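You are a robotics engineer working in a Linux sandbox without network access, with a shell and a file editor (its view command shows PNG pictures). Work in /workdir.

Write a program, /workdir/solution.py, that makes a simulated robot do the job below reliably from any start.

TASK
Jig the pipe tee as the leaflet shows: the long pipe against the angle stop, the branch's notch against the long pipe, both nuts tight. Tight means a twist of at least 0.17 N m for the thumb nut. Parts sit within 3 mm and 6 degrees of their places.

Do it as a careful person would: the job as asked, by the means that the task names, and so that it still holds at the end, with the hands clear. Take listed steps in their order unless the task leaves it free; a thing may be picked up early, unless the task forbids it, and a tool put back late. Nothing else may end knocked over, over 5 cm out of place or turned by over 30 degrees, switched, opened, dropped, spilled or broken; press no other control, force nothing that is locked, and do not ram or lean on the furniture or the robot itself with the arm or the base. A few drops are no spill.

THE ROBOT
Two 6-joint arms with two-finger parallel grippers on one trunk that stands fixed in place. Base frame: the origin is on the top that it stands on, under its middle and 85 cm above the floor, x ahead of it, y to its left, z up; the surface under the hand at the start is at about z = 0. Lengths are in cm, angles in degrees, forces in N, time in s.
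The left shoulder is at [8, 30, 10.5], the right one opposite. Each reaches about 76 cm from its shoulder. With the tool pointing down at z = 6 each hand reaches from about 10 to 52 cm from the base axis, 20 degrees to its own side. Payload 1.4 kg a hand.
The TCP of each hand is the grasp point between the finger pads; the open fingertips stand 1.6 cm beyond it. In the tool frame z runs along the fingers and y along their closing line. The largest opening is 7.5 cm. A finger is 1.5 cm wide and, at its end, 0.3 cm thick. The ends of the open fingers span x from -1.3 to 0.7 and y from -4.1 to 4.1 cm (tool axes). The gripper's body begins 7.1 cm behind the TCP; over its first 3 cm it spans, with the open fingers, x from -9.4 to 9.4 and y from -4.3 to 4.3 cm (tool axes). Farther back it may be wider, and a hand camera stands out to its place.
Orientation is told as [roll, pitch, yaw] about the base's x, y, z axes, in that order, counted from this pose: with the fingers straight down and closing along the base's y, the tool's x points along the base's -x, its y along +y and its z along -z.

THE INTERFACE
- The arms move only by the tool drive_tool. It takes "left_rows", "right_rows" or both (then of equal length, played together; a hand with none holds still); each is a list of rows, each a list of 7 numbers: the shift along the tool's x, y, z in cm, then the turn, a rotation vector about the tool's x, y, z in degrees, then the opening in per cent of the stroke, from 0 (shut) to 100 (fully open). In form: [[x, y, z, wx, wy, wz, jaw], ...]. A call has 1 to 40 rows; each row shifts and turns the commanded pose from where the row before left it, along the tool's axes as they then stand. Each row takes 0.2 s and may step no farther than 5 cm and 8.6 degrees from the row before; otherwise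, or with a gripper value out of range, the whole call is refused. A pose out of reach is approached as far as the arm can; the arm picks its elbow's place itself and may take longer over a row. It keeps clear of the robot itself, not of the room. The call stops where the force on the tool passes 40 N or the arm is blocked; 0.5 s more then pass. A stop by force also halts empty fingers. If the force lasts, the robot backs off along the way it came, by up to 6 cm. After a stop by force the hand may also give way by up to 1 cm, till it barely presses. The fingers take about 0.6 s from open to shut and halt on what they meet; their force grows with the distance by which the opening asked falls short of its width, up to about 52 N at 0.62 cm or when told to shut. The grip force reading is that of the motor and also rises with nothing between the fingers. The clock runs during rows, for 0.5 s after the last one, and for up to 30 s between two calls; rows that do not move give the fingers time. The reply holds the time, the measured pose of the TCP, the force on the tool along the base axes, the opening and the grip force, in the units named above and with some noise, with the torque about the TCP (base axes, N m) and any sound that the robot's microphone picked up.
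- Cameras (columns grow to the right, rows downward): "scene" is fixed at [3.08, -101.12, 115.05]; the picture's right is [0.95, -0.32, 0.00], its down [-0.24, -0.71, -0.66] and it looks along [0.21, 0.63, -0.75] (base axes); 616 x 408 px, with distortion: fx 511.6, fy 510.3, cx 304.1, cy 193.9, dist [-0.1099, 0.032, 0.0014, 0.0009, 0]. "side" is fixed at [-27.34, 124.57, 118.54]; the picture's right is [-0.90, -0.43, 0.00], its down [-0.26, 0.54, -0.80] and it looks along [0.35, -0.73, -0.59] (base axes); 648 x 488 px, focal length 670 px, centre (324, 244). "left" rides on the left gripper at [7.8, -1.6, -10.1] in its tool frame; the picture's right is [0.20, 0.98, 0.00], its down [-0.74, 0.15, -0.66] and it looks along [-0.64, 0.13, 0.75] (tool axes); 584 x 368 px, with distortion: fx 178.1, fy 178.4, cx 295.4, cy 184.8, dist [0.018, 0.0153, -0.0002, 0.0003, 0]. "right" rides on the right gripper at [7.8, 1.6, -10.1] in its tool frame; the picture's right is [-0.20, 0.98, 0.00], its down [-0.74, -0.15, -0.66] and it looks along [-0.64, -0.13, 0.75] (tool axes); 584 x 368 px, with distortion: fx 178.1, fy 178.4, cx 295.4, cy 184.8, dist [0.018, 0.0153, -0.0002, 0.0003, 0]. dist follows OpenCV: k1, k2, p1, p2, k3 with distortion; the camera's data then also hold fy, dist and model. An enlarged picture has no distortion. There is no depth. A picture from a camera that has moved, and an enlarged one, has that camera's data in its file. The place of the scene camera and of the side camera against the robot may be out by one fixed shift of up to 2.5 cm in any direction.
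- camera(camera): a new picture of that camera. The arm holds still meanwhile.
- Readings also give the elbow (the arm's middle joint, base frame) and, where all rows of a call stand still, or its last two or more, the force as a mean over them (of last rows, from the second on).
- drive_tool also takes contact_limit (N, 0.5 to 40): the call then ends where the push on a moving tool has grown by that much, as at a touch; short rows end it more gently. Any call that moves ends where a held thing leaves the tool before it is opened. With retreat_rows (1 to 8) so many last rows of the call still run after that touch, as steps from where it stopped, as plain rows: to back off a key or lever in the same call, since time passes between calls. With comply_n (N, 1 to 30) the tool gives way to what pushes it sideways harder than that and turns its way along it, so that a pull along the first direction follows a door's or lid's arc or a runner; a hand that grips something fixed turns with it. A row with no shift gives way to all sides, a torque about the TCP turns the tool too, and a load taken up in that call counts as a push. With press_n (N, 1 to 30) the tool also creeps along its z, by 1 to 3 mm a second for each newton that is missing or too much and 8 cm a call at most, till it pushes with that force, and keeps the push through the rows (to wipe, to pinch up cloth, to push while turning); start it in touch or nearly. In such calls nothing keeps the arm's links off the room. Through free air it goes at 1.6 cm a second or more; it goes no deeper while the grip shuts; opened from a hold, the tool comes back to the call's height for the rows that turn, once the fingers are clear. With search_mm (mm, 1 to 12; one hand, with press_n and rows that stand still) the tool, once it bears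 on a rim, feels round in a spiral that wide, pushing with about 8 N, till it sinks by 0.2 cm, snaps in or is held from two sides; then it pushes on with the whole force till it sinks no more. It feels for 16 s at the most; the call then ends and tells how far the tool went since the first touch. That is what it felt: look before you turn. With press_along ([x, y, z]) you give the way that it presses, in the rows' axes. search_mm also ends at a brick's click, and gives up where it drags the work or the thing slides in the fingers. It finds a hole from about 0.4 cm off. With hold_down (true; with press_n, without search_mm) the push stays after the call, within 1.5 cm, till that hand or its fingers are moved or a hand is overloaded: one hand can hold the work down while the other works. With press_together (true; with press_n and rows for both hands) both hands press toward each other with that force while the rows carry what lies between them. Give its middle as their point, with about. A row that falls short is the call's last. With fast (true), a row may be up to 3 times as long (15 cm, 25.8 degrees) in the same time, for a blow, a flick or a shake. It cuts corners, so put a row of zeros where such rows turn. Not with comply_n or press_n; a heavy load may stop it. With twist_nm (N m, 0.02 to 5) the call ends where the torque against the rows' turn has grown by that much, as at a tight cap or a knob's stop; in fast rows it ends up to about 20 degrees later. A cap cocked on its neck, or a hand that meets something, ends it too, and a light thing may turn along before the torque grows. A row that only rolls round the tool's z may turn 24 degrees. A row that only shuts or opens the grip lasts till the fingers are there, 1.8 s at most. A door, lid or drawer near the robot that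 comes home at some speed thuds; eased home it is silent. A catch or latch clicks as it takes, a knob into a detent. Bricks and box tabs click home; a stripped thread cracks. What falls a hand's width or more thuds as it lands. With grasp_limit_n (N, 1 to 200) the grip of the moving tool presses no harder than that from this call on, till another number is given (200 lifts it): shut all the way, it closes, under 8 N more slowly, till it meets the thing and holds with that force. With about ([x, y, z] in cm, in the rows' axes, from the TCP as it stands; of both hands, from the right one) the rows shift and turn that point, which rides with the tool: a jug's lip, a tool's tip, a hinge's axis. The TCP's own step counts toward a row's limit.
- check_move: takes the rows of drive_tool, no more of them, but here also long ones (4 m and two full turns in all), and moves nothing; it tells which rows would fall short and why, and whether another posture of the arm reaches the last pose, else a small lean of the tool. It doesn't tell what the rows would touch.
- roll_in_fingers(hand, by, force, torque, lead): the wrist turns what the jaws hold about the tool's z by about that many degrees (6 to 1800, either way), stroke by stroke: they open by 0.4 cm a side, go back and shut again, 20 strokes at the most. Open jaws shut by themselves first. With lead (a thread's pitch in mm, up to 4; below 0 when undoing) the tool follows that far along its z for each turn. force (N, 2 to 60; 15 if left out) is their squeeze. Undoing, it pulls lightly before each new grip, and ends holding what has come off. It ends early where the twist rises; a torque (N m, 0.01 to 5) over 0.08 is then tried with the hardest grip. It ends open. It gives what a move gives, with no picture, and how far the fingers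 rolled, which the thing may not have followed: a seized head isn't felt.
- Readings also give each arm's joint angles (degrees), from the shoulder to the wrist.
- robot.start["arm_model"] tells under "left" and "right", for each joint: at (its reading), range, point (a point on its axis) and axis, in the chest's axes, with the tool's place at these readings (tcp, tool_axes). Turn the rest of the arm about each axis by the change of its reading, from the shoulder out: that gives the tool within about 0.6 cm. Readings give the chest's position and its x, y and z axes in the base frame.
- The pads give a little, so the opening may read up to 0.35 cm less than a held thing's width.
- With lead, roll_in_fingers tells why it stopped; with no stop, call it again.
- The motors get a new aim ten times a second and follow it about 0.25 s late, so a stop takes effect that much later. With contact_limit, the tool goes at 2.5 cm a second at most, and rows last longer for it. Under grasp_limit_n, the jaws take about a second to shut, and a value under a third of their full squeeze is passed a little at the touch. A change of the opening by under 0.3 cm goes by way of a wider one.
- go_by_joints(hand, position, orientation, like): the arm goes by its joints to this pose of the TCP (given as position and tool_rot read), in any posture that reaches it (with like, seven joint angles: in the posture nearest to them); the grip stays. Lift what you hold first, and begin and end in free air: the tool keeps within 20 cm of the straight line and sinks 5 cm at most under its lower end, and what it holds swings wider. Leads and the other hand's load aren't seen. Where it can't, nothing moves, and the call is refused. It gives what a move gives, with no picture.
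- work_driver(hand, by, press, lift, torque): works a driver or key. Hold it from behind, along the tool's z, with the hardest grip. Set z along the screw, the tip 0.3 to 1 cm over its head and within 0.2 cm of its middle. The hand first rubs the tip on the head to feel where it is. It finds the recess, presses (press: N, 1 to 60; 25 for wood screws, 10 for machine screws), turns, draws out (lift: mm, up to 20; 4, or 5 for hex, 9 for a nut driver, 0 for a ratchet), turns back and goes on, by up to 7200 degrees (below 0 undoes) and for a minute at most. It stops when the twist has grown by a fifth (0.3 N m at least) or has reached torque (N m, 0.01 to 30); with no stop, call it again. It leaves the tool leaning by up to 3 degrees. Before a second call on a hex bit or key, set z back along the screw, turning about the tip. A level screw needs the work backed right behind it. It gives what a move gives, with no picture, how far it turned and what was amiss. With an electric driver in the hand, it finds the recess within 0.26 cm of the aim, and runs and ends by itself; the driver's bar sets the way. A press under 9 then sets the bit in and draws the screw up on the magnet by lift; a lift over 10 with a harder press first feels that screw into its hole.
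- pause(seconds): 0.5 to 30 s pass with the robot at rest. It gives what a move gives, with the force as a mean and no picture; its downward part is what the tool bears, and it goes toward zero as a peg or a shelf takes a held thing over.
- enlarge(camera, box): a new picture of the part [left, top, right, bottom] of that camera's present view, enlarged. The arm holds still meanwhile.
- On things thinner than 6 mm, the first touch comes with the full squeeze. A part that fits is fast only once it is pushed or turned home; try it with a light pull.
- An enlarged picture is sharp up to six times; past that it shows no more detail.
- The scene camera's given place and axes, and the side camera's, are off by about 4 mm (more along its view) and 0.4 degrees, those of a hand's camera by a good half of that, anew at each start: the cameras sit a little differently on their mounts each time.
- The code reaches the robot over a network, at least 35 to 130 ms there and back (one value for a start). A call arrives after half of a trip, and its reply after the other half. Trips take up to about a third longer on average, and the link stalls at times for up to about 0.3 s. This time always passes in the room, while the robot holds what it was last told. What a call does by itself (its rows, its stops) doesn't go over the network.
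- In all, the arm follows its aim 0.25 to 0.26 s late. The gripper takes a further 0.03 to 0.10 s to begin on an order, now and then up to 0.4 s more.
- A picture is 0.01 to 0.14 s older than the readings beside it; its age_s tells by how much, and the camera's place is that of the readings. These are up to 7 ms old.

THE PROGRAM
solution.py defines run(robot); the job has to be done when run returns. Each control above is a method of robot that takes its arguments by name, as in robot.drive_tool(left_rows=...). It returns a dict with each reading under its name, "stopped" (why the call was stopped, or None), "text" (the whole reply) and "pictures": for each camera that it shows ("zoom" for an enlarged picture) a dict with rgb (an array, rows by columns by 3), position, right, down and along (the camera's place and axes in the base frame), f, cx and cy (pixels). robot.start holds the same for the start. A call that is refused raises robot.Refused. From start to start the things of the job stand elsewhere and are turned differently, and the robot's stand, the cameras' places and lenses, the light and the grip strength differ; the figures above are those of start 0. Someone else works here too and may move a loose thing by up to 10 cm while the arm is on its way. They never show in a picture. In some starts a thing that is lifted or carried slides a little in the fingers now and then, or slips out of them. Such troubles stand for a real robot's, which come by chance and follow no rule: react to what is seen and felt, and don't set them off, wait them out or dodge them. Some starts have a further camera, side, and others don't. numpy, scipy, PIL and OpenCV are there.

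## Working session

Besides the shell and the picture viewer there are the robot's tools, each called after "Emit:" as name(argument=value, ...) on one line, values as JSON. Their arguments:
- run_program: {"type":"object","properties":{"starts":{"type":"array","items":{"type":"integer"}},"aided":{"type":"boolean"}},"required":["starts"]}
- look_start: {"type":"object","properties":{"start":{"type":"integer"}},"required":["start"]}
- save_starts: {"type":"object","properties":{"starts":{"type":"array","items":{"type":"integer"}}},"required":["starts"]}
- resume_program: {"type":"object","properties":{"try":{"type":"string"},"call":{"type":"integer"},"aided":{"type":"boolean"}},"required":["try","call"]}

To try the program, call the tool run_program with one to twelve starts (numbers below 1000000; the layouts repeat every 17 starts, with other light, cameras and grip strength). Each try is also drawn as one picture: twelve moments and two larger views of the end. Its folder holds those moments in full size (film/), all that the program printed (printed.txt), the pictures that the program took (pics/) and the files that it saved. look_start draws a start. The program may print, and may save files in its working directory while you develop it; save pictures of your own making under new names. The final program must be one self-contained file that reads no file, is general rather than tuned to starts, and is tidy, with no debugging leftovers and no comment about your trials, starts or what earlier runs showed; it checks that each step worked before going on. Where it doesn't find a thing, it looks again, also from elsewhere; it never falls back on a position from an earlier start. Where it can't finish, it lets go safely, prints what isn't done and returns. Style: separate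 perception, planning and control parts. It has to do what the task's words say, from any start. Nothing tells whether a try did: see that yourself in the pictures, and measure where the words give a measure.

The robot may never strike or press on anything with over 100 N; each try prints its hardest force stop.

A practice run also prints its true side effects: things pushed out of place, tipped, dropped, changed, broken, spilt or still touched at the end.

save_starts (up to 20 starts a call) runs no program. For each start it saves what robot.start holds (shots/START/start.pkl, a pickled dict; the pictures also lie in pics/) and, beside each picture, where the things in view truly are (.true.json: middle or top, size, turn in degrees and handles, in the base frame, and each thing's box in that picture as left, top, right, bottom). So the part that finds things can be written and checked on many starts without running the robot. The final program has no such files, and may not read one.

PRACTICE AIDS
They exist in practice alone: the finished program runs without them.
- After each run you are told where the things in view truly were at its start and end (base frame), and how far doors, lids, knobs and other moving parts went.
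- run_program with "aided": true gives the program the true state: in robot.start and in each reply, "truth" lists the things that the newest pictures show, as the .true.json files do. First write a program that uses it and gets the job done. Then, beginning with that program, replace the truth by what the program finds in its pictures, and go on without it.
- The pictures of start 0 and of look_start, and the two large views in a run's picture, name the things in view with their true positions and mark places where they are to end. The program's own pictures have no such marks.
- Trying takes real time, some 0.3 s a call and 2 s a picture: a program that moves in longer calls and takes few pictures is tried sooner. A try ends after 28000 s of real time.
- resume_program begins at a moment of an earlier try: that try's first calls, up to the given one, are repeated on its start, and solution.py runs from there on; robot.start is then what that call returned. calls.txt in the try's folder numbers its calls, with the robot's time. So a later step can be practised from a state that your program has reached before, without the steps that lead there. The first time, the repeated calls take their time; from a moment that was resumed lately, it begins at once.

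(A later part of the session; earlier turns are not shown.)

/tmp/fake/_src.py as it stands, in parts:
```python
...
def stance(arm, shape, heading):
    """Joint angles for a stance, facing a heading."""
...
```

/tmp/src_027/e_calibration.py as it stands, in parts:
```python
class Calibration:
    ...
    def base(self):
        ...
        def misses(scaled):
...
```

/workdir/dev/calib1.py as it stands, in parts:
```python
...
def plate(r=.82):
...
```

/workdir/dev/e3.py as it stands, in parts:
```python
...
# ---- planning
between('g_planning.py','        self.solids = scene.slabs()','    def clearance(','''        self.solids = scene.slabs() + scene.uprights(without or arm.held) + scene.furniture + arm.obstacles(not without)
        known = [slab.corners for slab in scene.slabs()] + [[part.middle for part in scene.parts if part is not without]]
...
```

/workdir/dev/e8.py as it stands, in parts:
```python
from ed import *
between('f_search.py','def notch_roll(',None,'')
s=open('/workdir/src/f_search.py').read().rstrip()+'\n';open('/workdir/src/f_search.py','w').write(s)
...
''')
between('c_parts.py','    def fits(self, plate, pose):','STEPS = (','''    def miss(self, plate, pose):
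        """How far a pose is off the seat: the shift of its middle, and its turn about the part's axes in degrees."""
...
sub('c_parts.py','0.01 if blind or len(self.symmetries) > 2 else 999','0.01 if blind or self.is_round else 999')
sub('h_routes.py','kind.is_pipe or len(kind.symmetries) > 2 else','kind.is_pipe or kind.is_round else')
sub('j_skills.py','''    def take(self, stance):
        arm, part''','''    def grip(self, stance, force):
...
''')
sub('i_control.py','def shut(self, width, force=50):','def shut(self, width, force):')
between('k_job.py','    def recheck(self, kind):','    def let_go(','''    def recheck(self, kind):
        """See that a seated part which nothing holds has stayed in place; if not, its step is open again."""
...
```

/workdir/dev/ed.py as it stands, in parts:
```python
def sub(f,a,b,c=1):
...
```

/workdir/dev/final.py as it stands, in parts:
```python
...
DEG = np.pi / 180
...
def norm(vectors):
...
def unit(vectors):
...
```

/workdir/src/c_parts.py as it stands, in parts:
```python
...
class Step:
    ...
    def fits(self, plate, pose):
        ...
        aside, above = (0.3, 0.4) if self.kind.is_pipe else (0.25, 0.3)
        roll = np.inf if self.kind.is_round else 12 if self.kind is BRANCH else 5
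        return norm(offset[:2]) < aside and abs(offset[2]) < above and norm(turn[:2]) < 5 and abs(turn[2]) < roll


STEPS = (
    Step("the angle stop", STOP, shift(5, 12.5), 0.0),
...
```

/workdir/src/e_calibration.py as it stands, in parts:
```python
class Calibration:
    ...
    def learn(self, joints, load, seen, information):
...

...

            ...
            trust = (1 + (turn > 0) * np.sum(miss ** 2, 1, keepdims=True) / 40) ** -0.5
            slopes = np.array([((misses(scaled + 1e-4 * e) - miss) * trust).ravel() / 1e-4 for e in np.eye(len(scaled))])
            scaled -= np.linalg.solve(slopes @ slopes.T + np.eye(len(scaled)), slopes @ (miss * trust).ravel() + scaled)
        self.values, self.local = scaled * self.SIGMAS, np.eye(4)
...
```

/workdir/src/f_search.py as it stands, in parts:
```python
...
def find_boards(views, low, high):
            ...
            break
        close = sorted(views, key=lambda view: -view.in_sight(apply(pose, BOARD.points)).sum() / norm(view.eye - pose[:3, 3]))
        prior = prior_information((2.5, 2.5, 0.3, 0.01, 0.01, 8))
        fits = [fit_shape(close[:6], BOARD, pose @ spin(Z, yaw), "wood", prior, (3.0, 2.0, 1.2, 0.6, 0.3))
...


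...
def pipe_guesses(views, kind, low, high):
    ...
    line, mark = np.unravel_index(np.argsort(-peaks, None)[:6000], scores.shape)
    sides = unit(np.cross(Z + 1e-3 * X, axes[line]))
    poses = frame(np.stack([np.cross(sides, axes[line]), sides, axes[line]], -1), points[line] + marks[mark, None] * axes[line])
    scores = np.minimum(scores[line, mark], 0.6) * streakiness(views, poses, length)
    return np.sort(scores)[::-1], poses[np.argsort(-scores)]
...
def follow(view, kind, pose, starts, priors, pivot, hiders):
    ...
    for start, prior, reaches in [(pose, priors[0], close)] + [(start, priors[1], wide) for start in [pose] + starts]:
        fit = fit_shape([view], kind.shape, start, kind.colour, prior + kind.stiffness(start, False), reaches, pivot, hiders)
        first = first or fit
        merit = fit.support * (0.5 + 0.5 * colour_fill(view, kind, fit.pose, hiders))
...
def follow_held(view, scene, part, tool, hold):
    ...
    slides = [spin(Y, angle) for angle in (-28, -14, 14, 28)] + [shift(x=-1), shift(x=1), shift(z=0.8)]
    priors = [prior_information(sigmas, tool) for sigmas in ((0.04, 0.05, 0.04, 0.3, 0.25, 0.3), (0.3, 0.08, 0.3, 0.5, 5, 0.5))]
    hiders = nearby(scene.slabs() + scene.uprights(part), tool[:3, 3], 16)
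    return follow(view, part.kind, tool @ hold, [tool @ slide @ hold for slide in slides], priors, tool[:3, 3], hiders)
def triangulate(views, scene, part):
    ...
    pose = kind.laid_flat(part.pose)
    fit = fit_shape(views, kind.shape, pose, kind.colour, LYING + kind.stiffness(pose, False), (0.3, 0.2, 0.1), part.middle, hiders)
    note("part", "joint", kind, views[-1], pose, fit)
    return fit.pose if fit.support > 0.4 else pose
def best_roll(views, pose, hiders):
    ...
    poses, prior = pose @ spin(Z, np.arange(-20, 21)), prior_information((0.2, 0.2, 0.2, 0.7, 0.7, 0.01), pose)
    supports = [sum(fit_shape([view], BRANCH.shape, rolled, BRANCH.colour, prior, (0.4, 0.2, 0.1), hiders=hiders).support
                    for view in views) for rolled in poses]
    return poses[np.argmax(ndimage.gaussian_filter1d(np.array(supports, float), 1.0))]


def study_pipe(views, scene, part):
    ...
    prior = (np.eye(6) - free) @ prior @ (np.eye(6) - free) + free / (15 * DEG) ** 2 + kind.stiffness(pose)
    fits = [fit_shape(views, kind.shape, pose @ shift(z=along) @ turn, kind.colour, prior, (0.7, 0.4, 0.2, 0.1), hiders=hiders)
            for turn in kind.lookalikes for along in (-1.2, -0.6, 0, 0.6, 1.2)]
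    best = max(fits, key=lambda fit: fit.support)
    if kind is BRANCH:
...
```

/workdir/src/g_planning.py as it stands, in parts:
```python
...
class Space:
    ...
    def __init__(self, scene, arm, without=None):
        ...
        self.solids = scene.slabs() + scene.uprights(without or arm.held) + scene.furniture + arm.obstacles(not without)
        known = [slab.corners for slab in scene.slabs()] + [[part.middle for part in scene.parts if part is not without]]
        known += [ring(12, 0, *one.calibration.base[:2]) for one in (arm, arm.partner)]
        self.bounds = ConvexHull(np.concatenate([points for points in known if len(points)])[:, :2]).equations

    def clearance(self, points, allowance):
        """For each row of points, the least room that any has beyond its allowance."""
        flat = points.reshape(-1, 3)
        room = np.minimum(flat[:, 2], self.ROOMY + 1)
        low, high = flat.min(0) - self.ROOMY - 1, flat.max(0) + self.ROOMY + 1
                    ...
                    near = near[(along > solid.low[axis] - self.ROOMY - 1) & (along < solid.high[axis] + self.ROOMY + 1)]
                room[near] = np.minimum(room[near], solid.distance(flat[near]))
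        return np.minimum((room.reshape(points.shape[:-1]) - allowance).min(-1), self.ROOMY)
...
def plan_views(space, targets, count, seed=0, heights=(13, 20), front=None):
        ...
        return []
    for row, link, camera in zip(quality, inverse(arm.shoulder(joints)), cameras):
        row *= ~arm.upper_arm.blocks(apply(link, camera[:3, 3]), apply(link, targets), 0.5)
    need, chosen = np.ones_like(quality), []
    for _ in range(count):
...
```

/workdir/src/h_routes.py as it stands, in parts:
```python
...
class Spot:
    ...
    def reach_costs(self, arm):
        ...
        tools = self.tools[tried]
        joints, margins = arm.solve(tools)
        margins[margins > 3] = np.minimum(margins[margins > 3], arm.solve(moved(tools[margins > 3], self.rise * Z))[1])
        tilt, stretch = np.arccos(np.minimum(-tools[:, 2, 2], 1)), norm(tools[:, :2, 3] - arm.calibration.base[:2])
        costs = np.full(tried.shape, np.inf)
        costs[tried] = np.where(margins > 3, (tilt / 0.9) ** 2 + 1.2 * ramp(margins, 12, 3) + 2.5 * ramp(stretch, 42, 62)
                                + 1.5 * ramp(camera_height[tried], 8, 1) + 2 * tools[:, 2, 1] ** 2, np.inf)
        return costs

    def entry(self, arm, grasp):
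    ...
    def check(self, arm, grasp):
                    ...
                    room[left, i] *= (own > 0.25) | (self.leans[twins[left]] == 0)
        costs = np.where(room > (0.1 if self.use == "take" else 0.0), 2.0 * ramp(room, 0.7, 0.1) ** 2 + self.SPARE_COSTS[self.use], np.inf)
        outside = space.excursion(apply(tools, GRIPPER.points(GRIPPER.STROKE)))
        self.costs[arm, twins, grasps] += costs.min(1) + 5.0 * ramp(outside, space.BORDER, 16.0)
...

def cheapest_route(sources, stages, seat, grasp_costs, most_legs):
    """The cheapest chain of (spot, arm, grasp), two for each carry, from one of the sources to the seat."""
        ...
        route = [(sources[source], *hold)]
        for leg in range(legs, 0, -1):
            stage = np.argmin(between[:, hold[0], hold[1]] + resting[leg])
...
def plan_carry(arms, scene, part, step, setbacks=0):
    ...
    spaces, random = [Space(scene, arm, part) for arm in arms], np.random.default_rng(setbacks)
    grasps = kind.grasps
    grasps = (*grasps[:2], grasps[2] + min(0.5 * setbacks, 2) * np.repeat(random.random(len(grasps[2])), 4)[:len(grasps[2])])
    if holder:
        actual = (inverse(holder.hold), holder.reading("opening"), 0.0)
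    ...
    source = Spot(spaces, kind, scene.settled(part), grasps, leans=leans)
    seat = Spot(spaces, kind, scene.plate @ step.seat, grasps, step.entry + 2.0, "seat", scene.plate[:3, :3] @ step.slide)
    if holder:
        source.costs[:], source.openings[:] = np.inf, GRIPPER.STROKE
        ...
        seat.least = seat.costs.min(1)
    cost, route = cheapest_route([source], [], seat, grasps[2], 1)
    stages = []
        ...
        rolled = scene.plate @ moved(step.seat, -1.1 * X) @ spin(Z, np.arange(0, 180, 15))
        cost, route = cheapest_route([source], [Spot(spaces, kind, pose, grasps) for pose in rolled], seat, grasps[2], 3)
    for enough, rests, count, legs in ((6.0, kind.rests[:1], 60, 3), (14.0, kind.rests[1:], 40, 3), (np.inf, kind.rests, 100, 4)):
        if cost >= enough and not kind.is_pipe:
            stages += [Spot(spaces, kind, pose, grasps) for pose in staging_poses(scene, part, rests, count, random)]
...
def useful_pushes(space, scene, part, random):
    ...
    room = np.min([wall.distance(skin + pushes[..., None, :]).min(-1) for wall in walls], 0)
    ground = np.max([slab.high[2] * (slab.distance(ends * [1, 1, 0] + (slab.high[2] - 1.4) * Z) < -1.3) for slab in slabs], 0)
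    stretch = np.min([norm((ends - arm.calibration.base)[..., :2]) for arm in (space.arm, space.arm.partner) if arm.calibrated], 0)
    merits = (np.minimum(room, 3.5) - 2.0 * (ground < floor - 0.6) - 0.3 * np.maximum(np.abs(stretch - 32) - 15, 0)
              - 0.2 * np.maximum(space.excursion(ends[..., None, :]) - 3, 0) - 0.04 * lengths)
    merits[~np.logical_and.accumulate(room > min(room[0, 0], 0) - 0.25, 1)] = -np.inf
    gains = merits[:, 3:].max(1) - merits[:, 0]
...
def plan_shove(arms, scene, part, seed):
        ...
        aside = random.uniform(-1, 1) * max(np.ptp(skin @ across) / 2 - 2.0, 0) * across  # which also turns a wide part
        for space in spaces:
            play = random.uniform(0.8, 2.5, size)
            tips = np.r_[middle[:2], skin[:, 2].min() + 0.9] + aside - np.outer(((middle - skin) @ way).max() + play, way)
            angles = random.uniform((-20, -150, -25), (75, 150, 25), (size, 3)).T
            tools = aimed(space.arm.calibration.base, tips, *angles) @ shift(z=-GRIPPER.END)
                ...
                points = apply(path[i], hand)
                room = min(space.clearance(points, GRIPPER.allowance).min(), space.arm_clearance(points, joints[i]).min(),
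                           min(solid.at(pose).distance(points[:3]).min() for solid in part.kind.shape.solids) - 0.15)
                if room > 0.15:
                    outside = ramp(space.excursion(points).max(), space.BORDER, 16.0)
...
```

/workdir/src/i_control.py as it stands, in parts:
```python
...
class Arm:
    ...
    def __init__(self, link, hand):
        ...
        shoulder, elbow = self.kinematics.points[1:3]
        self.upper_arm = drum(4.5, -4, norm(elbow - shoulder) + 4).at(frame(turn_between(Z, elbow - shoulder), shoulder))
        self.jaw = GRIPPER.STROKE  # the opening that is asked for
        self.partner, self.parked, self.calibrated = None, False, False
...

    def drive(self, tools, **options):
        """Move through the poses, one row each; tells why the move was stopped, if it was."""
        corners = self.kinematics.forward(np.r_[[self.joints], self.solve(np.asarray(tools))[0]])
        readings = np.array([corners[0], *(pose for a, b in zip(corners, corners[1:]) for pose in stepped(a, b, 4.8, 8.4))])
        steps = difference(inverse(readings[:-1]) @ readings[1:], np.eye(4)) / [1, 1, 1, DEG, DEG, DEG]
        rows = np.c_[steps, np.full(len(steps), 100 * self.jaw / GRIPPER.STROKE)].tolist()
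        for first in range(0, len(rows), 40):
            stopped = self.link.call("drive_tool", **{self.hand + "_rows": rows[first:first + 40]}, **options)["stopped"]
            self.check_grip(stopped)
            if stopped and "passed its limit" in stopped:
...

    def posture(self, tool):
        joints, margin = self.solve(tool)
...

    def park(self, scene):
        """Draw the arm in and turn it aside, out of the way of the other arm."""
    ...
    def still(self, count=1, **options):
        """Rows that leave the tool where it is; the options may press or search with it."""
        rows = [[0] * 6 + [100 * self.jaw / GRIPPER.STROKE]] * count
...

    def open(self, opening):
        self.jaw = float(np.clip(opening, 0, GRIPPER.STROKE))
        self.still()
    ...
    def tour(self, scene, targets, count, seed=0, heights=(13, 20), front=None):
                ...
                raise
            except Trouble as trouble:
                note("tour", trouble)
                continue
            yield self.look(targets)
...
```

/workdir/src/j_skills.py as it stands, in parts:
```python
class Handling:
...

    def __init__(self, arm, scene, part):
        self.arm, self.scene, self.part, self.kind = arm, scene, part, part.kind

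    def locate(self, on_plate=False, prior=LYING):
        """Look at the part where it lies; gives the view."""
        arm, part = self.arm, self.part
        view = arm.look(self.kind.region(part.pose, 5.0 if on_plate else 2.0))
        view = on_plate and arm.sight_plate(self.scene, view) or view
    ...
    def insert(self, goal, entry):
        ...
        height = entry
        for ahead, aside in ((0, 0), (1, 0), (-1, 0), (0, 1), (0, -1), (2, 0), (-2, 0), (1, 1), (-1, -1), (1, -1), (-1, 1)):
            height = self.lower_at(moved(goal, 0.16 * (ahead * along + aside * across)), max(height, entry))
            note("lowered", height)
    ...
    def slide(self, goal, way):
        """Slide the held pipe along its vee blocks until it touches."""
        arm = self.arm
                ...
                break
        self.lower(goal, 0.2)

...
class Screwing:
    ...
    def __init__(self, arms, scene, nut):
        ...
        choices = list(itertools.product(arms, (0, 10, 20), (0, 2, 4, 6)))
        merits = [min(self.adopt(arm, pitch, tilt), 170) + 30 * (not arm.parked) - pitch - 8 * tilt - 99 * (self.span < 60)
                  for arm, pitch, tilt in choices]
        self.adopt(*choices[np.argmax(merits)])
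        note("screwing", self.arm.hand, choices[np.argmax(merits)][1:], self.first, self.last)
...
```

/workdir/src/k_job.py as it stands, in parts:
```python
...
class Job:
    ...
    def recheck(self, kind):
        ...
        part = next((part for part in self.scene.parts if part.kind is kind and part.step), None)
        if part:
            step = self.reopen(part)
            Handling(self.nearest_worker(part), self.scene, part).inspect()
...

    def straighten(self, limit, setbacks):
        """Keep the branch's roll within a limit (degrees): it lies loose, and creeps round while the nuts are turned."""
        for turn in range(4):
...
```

```bash
cd /workdir/dev; cat > e9.py <<'E'
from ed import *
sub('e_calibration.py','''            slopes = np.array([((misses(scaled + 1e-4 * e) - miss) * trust).ravel() / 1e-4 for e in np.eye(len(scaled))])
''','''            slopes = np.array([((misses(scaled + e) - miss) * trust).ravel() for e in np.eye(len(scaled)) / 1e4]) * 1e4
''')
sub('f_search.py','''        close = sorted(views, key=lambda view: -view.in_sight(apply(pose, BOARD.points)).sum() / norm(view.eye - pose[:3, 3]))
''','''        rim = apply(pose, BOARD.points)
        close = sorted(views, key=lambda view: -view.in_sight(rim).sum() / norm(view.eye - pose[:3, 3]))
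''')
sub('f_search.py','''    sides = unit(np.cross(Z + 1e-3 * X, axes[line]))
    poses = frame(np.stack([np.cross(sides, axes[line]), sides, axes[line]], -1), points[line] + marks[mark, None] * axes[line])
''','''    axes, sides = axes[line], unit(np.cross(Z + 1e-3 * X, axes[line]))
    poses = frame(np.stack([np.cross(sides, axes), sides, axes], -1), points[line] + marks[mark, None] * axes)
''')
sub('f_search.py','''        fit = fit_shape([view], kind.shape, start, kind.colour, prior + kind.stiffness(start, False), reaches, pivot, hiders)
''','''        prior = prior + kind.stiffness(start, False)
        fit = fit_shape([view], kind.shape, start, kind.colour, prior, reaches, pivot, hiders)
''')
sub('f_search.py','''    priors = [prior_information(sigmas, tool) for sigmas in ((0.04, 0.05, 0.04, 0.3, 0.25, 0.3), (0.3, 0.08, 0.3, 0.5, 5, 0.5))]
''','''    priors = (prior_information((0.04, 0.05, 0.04, 0.3, 0.25, 0.3), tool),
              prior_information((0.3, 0.08, 0.3, 0.5, 5, 0.5), tool))
''')
sub('f_search.py','''    fit = fit_shape(views, kind.shape, pose, kind.colour, LYING + kind.stiffness(pose, False), (0.3, 0.2, 0.1), part.middle, hiders)
''','''    prior = LYING + kind.stiffness(pose, False)
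    fit = fit_shape(views, kind.shape, pose, kind.colour, prior, (0.3, 0.2, 0.1), part.middle, hiders)
''')
sub('f_search.py','''    supports = [sum(fit_shape([view], BRANCH.shape, rolled, BRANCH.colour, prior, (0.4, 0.2, 0.1), hiders=hiders).support
                    for view in views) for rolled in poses]
    return poses[np.argmax(ndimage.gaussian_filter1d(np.array(supports, float), 1.0))]
''','''    supports = [[fit_shape([view], BRANCH.shape, rolled, BRANCH.colour, prior, (0.4, 0.2, 0.1), hiders=hiders).support
                 for view in views] for rolled in poses]
    return poses[np.argmax(ndimage.gaussian_filter1d(np.sum(supports, 1), 1.0))]
''')
sub('f_search.py','''    fits = [fit_shape(views, kind.shape, pose @ shift(z=along) @ turn, kind.colour, prior, (0.7, 0.4, 0.2, 0.1), hiders=hiders)
            for turn in kind.lookalikes for along in (-1.2, -0.6, 0, 0.6, 1.2)]
''','''    starts = [pose @ shift(z=along) @ turn for turn in kind.lookalikes for along in (-1.2, -0.6, 0, 0.6, 1.2)]
    fits = [fit_shape(views, kind.shape, start, kind.colour, prior, (0.7, 0.4, 0.2, 0.1), hiders=hiders)
            for start in starts]
''')
sub('g_planning.py','''        known = [slab.corners for slab in scene.slabs()] + [[part.middle for part in scene.parts if part is not without]]
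        known += [ring(12, 0, *one.calibration.base[:2]) for one in (arm, arm.partner)]
        self.bounds = ConvexHull(np.concatenate([points for points in known if len(points)])[:, :2]).equations
''','''        known = [slab.corners for slab in scene.slabs()]
        known += [part.middle[None] for part in scene.parts if part is not without]
        known += [ring(12, 0, *one.calibration.base[:2]) for one in (arm, arm.partner)]
        self.bounds = ConvexHull(np.concatenate(known)[:, :2]).equations
''')
between('g_planning.py','''        flat = points.reshape(-1, 3)
''','''                room[near] = np.min''','''        flat, reach = points.reshape(-1, 3), self.ROOMY + 1
        room = np.minimum(flat[:, 2], reach)
        low, high = flat.min(0) - reach, flat.max(0) + reach
        for solid in self.solids:
            if np.all(solid.low < high) and np.all(solid.high > low):
                near = np.nonzero(flat[:, 2] < solid.high[2] + reach)[0]
                for axis in (1, 0):
                    along = flat[near, axis]
                    near = near[(along > solid.low[axis] - reach) & (along < solid.high[axis] + reach)]
''')
sub('g_planning.py','''    for row, link, camera in zip(quality, inverse(arm.shoulder(joints)), cameras):
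        row *= ~arm.upper_arm.blocks(apply(link, camera[:3, 3]), apply(link, targets), 0.5)
''','''    quality *= [~arm.upper_arm.blocks(apply(link, camera[:3, 3]), apply(link, targets), 0.5)
                for link, camera in zip(inverse(arm.shoulder(joints)), cameras)]
''')
sub('h_routes.py','''        joints, margins = arm.solve(tools)
        margins[margins > 3] =''','''        margins = arm.solve(tools)[1]
        margins[margins > 3] =''')
between('h_routes.py','''        costs[tried] = np.where(''','''        return costs
''','''        strain = (tilt / 0.9) ** 2 + 1.2 * ramp(margins, 12, 3) + 2.5 * ramp(stretch, 42, 62)
        risk = 1.5 * ramp(camera_height[tried], 8, 1) + 2 * tools[:, 2, 1] ** 2
        costs[tried] = np.where(margins > 3, strain + risk, np.inf)
''')
sub('h_routes.py','''        costs = np.where(room > (0.1 if self.use == "take" else 0.0), 2.0 * ramp(room, 0.7, 0.1) ** 2 + self.SPARE_COSTS[self.use], np.inf)
''','''        costs = 2.0 * ramp(room, 0.7, 0.1) ** 2 + self.SPARE_COSTS[self.use]
        costs[room <= (0.1 if self.use == "take" else 0.0)] = np.inf
''')
sub('h_routes.py','''    grasps = kind.grasps
    grasps = (*grasps[:2], grasps[2] + min(0.5 * setbacks, 2) * np.repeat(random.random(len(grasps[2])), 4)[:len(grasps[2])])
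''','''    tools, widths, costs = kind.grasps
    grasps = tools, widths, costs + min(0.5 * setbacks, 2) * np.repeat(random.random(len(costs)), 4)[:len(costs)]
''')
sub('h_routes.py','''    seat = Spot(spaces, kind, scene.plate @ step.seat, grasps, step.entry + 2.0, "seat", scene.plate[:3, :3] @ step.slide)
''','''    slide = scene.plate[:3, :3] @ step.slide
    seat = Spot(spaces, kind, scene.plate @ step.seat, grasps, step.entry + 2.0, "seat", slide)
''')
sub('h_routes.py','''        cost, route = cheapest_route([source], [Spot(spaces, kind, pose, grasps) for pose in rolled], seat, grasps[2], 3)
    for enough, rests, count, legs in ((6.0, kind.rests[:1], 60, 3), (14.0, kind.rests[1:], 40, 3), (np.inf, kind.rests, 100, 4)):
''','''        stages = [Spot(spaces, kind, pose, grasps) for pose in rolled]
        cost, route = cheapest_route(source, stages, seat, grasps[2], 3)
    rounds = (6.0, kind.rests[:1], 60, 3), (14.0, kind.rests[1:], 40, 3), (np.inf, kind.rests, 100, 4)
    for enough, rests, count, legs in rounds:
''')
sub('h_routes.py','cheapest_route([source],','cheapest_route(source,',9)
between('h_routes.py','def cheapest_route','''        for leg in range(legs''','''def cheapest_route(source, stages, seat, grasp_costs, most_legs, leg_cost=3.0):
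    """The cheapest chain of (spot, arm, grasp), two for each carry, from the source to the seat."""
    while True:
        between = np.array([spot.least for spot in stages]).reshape((-1,) + seat.least.shape)
        onward = [seat.least + grasp_costs]  # for each way of holding the part: the cost of the rest of the way
        resting = [None]
        for _ in range(most_legs - 1 if stages else 0):
            resting.append((between + onward[-1]).min((1, 2)) + leg_cost)
            onward.append((between + resting[-1][:, None, None]).min(0) + grasp_costs)
        totals = source.least + np.array(onward)
        legs, *hold = np.unravel_index(np.argmin(totals), totals.shape)
        if not np.isfinite(totals.min()):
            return np.inf, []
        route = [(source, *hold)]
''')
sub('h_routes.py','''    ground = np.max([slab.high[2] * (slab.distance(ends * [1, 1, 0] + (slab.high[2] - 1.4) * Z) < -1.3) for slab in slabs], 0)
    stretch = np.min([norm((ends - arm.calibration.base)[..., :2]) for arm in (space.arm, space.arm.partner) if arm.calibrated], 0)
''','''    ground = np.max([slab.high[2] * (slab.distance(ends * [1, 1, 0] + (slab.high[2] - 1.4) * Z) < -1.3)
                     for slab in slabs], 0)
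    stretch = np.min([norm((ends - arm.calibration.base)[..., :2])
                      for arm in (space.arm, space.arm.partner) if arm.calibrated], 0)
''')
sub('h_routes.py','''        for space in spaces:
            play = random.uniform(0.8, 2.5, size)
            tips = np.r_[middle[:2], skin[:, 2].min() + 0.9] + aside - np.outer(((middle - skin) @ way).max() + play, way)
''','''        back = np.r_[middle[:2], skin[:, 2].min() + 0.9] + aside - ((middle - skin) @ way).max() * way
        for space in spaces:
            play = random.uniform(0.8, 2.5, size)
            tips = back - np.outer(play, way)
''')
sub('h_routes.py','''                room = min(space.clearance(points, GRIPPER.allowance).min(), space.arm_clearance(points, joints[i]).min(),
''','''                room = min(space.clearance(points, GRIPPER.allowance).min(),
                           space.arm_clearance(points, joints[i]).min(),
''')
sub('i_control.py','''        self.upper_arm = drum(4.5, -4, norm(elbow - shoulder) + 4).at(frame(turn_between(Z, elbow - shoulder), shoulder))
''','''        along = frame(turn_between(Z, elbow - shoulder), shoulder)
        self.upper_arm = drum(4.5, -4, norm(elbow - shoulder) + 4).at(along)
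''')
sub('i_control.py','''        readings = np.array([corners[0], *(pose for a, b in zip(corners, corners[1:]) for pose in stepped(a, b, 4.8, 8.4))])
''','''        readings = np.concatenate([corners[:1], *(stepped(a, b, 4.8, 8.4) for a, b in zip(corners, corners[1:]))])
''')
sub('i_control.py','''            stopped = self.link.call("drive_tool", **{self.hand + "_rows": rows[first:first + 40]}, **options)["stopped"]
''','''            stopped = self.play(rows[first:first + 40], **options)
''')
sub('i_control.py','''    def drive(self, tools, **options):
''','''    def play(self, rows, **options):
        """Play rows of shifts and turns, with the opening that is asked for; tells why that was stopped, if it was."""
        rows = np.c_[rows, np.full(len(rows), 100 * self.jaw / GRIPPER.STROKE)].tolist()
        return self.link.call("drive_tool", **{self.hand + "_rows": rows}, **options)["stopped"]

    def drive(self, tools, **options):
''')
sub('i_control.py','''        steps = difference(inverse(readings[:-1]) @ readings[1:], np.eye(4)) / [1, 1, 1, DEG, DEG, DEG]
        rows = np.c_[steps, np.full(len(steps), 100 * self.jaw / GRIPPER.STROKE)].tolist()
''','''        rows = difference(inverse(readings[:-1]) @ readings[1:], np.eye(4)) / [1, 1, 1, DEG, DEG, DEG]
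''')
between('i_control.py','''        """Rows that leave the tool''','''
    def open''','''        """Play rows that leave the tool where it is."""
        self.play(np.zeros((count, 6)), **options)
''')
between('i_control.py','    def posture','    def park','')
sub('i_control.py','''            except Trouble as trouble:
                note("tour", trouble)
''','''            except Trouble:
                note("tour", __import__("sys").exc_info()[1])
''')
sub('j_skills.py','''        for ahead, aside in ((0, 0), (1, 0), (-1, 0), (0, 1), (0, -1), (2, 0), (-2, 0), (1, 1), (-1, -1), (1, -1), (-1, 1)):
''','''        for ahead, aside in self.SEARCH:
''')
sub('j_skills.py','''    def __init__(self, arm, scene, part):
''','''    SEARCH = ((0, 0), (1, 0), (-1, 0), (0, 1), (0, -1), (2, 0), (-2, 0), (1, 1), (-1, -1), (1, -1), (-1, 1))

    def __init__(self, arm, scene, part):
''')
between('j_skills.py','''        """Slide the held pipe''','''        self.lower(goal, 0.2)''','''        """Slide the held pipe along its vee blocks until it touches. The joints' friction may feign a touch, so a stop
        counts only if the next push gets no farther."""
        arm, stalls = self.arm, 0
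        arm.line(moved(arm.tool, 0.25 * Z), 0.15)
        for _ in range(8):
            left, force = (goal - arm.tool @ arm.hold)[:3, 3] @ way, 3 + 5 * self.kind.mass + 2 * stalls
            stopped = arm.line(moved(arm.tool, (max(left, 0) + 0.5) * way), 0.3, contact_limit=force)
            now = (goal - arm.tool @ arm.hold)[:3, 3] @ way
            note("slide", "%.2f %.2f" % (left, now), bool(stopped), arm.reading("contact_force"))
            stalls = stalls + 1 if now > left - 0.1 else 0
            if stalls > (2 if now > 0.4 else bool(stopped)) or now < -self.kind.mass * 2:
                break
''')
sub('j_skills.py','''        arm, part = self.arm, self.part
        if stance.use == "take":''','''        part = self.part
        if stance.use == "take":''')
sub('j_skills.py','''        merits = [min(self.adopt(arm, pitch, tilt), 170) + 30 * (not arm.parked) - pitch - 8 * tilt - 99 * (self.span < 60)
                  for arm, pitch, tilt in choices]
''','''        spans = [self.adopt(*choice) for choice in choices]
        merits = [min(span, 170) - 99 * (span < 60) + 30 * (not arm.parked) - pitch - 8 * tilt
                  for span, (arm, pitch, tilt) in zip(spans, choices)]
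''')
sub('c_parts.py','''        roll = np.inf if self.kind.is_round else 12 if self.kind is BRANCH else 5
        return norm(offset[:2]) < aside and abs(offset[2]) < above and norm(turn[:2]) < 5 and abs(turn[2]) < roll
''','''        roll = np.inf if self.kind.is_round else 12 if self.kind is BRANCH else 5
        short = -offset @ plate[:3, :3] @ unit(self.slide)
        return (norm(offset[:2]) < aside and abs(offset[2]) < above and short < 0.2
                and norm(turn[:2]) < 5 and abs(turn[2]) < roll)
''')
between('k_job.py','''        if part:
            step = self.reopen(part)''','''    def straighten''','''        if not part:
            return None
        step, part.step = part.step, None
        self.done.discard(f"setting {step.name}")
        Handling(self.nearest_worker(part), self.scene, part).inspect()
        if not step.fits(self.scene.plate, part.pose):
            return None
        part.step = step
        return part

''')
sub('k_job.py','''        """Keep the branch's roll within a limit (degrees): it lies loose, and creeps round while the nuts are turned."""''',
'''        """Keep the branch's roll within a limit (degrees): it lies loose, and may turn while other work goes on."""''')
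E
python e9.py; python build.py
```

```text
2800 lines
```

```bash
cd /workdir/dev; cat off.py; cat > x.py <<'E'
undone=job.work();log('UNDONE',undone);job.withdraw()
E
echo '{"script":"/workdir/dev/x.py","troubles":9}' > cfg.json; ls ../runs/029_start72/state*; ls ../runs/027_start72/state*
```

```text
"""load a saved state offline"""
import sys,glob,os,time
sys.path[:0]=['/workdir/dev']
os.makedirs('/tmp/off',exist_ok=True);os.chdir('/tmp/off')
from hooks import *
S=load();globals().update({k:v for k,v in S.__dict__.items() if not k.startswith('__')})
def state(run,t=None):
    fs=sorted(glob.glob(f'/workdir/runs/{run}/state_*.pkl'),key=lambda f:float(f.split('_')[-1][:-4]))
    f=fs[-1] if t is None else min(fs,key=lambda f:abs(float(f.split('_')[-1][:-4])-t))
    T=float(f.split('_')[-1][:-4]);d=pickle.load(open(f'/workdir/runs/{run}/out.pkl','rb'))
    class R: start=[c[2] for c in d['calls'] if abs(c[2].get('time_s',-9)-T)<0.006][-1]
    return load_state(S,R,f)[0]
../runs/029_start72/state_122.90.pkl
../runs/029_start72/state_16.00.pkl
../runs/029_start72/state_174.20.pkl
../runs/029_start72/state_214.00.pkl
../runs/029_start72/state_244.60.pkl
../runs/029_start72/state_274.80.pkl
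../runs/029_start72/state_366.80.pkl
../runs/029_start72/state_411.70.pkl
../runs/029_start72/state_485.80.pkl
../runs/029_start72/state_552.70.pkl
../runs/029_start72/state_567.80.pkl
../runs/027_start72/state_1217.90.pkl
../runs/027_start72/state_127.00.pkl
../runs/027_start72/state_1285.70.pkl
../runs/027_start72/state_1310.80.pkl
../runs/027_start72/state_1318.30.pkl
../runs/027_start72/state_15.30.pkl
../runs/027_start72/state_186.10.pkl
../runs/027_start72/state_225.70.pkl
../runs/027_start72/state_256.20.pkl
../runs/027_start72/state_284.60.pkl
../runs/027_start72/state_383.20.pkl
../runs/027_start72/state_438.20.pkl
../runs/027_start72/state_513.80.pkl
../runs/027_start72/state_571.50.pkl
../runs/027_start72/state_621.60.pkl
../runs/027_start72/state_915.50.pkl
```

```bash
cd /workdir/dev; cat > t4.py <<'E'
from off import *
S.note=lambda *a:print(*a) if a[0] in('route','screwing') else None
job=state('027_start72',127)
for step in STEPS:
    for part in job.candidates(step.kind)[:1]:
        t=time.time();c,st=plan_carry(job.workers,job.scene,part,step,1 if step.kind is VEE else 0);print(step.name,round(c,1),len(st),'%.1fs'%(time.time()-t))
p=job.candidates(CLAMP)[0];print(plan_shove(job.workers,job.scene,p,1)[2])
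arm=job.workers[0]
print(len(plan_views(Space(job.scene,arm),apply(job.scene.plate,PLATE.points[::30]),3)))
job=state('027_start72',1217)
s=Screwing(job.workers,job.scene,job.seated(STEPS[-1]))
for st in STEPS: print(st.fits(job.scene.plate,job.scene.plate@st.seat),st.fits(job.scene.plate,job.scene.plate@moved(st.seat,-0.22*unit(st.slide))),end=' | ')
class R:
    Refused=KeyError
    def drive_tool(s,**k): print({a:np.round(b,2).tolist() for a,b in k.items()});return dict(stopped=None)
job.link.robot=R()
arm=job.workers[0];arm.still(2,grasp_limit_n=15);arm.line(moved(arm.tool,2*Z),contact_limit=3)
E
python t4.py
```

```text
Traceback (most recent call last):
  File "/workdir/dev/t4.py", line 6, in <module>
    t=time.time();c,st=plan_carry(job.workers,job.scene,part,step,1 if step.kind is VEE else 0);print(step.name,round(c,1),len(st),'%.1fs'%(time.time()-t))
                       ~~~~~~~~~~^^^^^^^^^^^^^^^^^^^^^^^^^^^^^^^^^^^^^^^^^^^^^^^^^^^^^^^^^^^^^^
  File "_src.py", line 1815, in plan_carry
    spaces, random = [Space(scene, arm, part) for arm in arms], np.random.default_rng(setbacks)
                      ~~~~~^^^^^^^^^^^^^^^^^^
  File "_src.py", line 1526, in __init__
    self.solids = scene.slabs() + scene.uprights(without or arm.held) + scene.furniture + arm.obstacles(not without)
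                                                                        ^^^^^^^^^^^^^^^
AttributeError: 'Scene' object has no attribute 'furniture'
```

```bash
cd /workdir/dev; sed -i 's/^S.note=/Scene.furniture=[]\nS.note=/' t4.py; python t4.py
```

```text
route angle stop 1.3 [('l', 1.1, 0), ('l', 0.2, 0)]
the angle stop 1.3 2 0.2s
route locking pin 0.3 [('l', 0.1, 0), ('l', 0.2, 0)]
the first locking pin 0.3 2 0.2s
route locking pin 0.0 [('l', 0.0, 0), ('l', 0.0, 0)]
the second locking pin 0.0 2 0.2s
route vee block 1.3 [('l', 0.5, 0), ('l', 0.3, 0)]
the vee block at the stop 1.3 2 1.1s
route vee block 3.3 [('r', 0.8, 0), ('r', 1.1, 0)]
the vee block behind the studs 3.3 2 0.7s
route vee block 1.5 [('r', 0.9, 0), ('r', 0.1, 0)]
the branch's vee block 1.5 2 1.0s
route long pipe 0.2 [('r', 0.0, 0), ('r', 0.2, 0)]
the long pipe 0.2 2 0.2s
route branch pipe 0.0 [('r', 0.0, 0), ('r', 0.0, 0)]
the branch 0.0 2 0.9s
route bridge clamp 2.6 [('r', 2.4, 0), ('r', 0.1, 0)]
the bridge clamp 2.6 2 0.7s
route thumb nut 5.7 [('l', 2.7, 0), ('l', 3.1, 0)]
the first thumb nut 5.7 2 1.2s
route thumb nut 4.4 [('l', 0.2, 0), ('l', 0.2, 0), ('r', 0.8, 0), ('r', 0.1, 0)]
the second thumb nut 4.4 2 12.6s
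[ -1.6  -13.09  -0.  ]
3
screwing right (0, 0) 219.0 456.0
True True | True True | True True | True True | True True | True True | True False | True False | True True | True True | True True | {'left_rows': [[0.0, 0.0, 0.0, 0.0, 0.0, 0.0, 62.4], [0.0, 0.0, 0.0, 0.0, 0.0, 0.0, 62.4]], 'grasp_limit_n': 15}
{'left_rows': [[-0.33, -0.02, -0.94, -0.0, 0.01, 0.0, 62.4], [-0.33, -0.02, -0.93, -0.0, 0.01, 0.0, 62.4]], 'contact_limit': 3}
```

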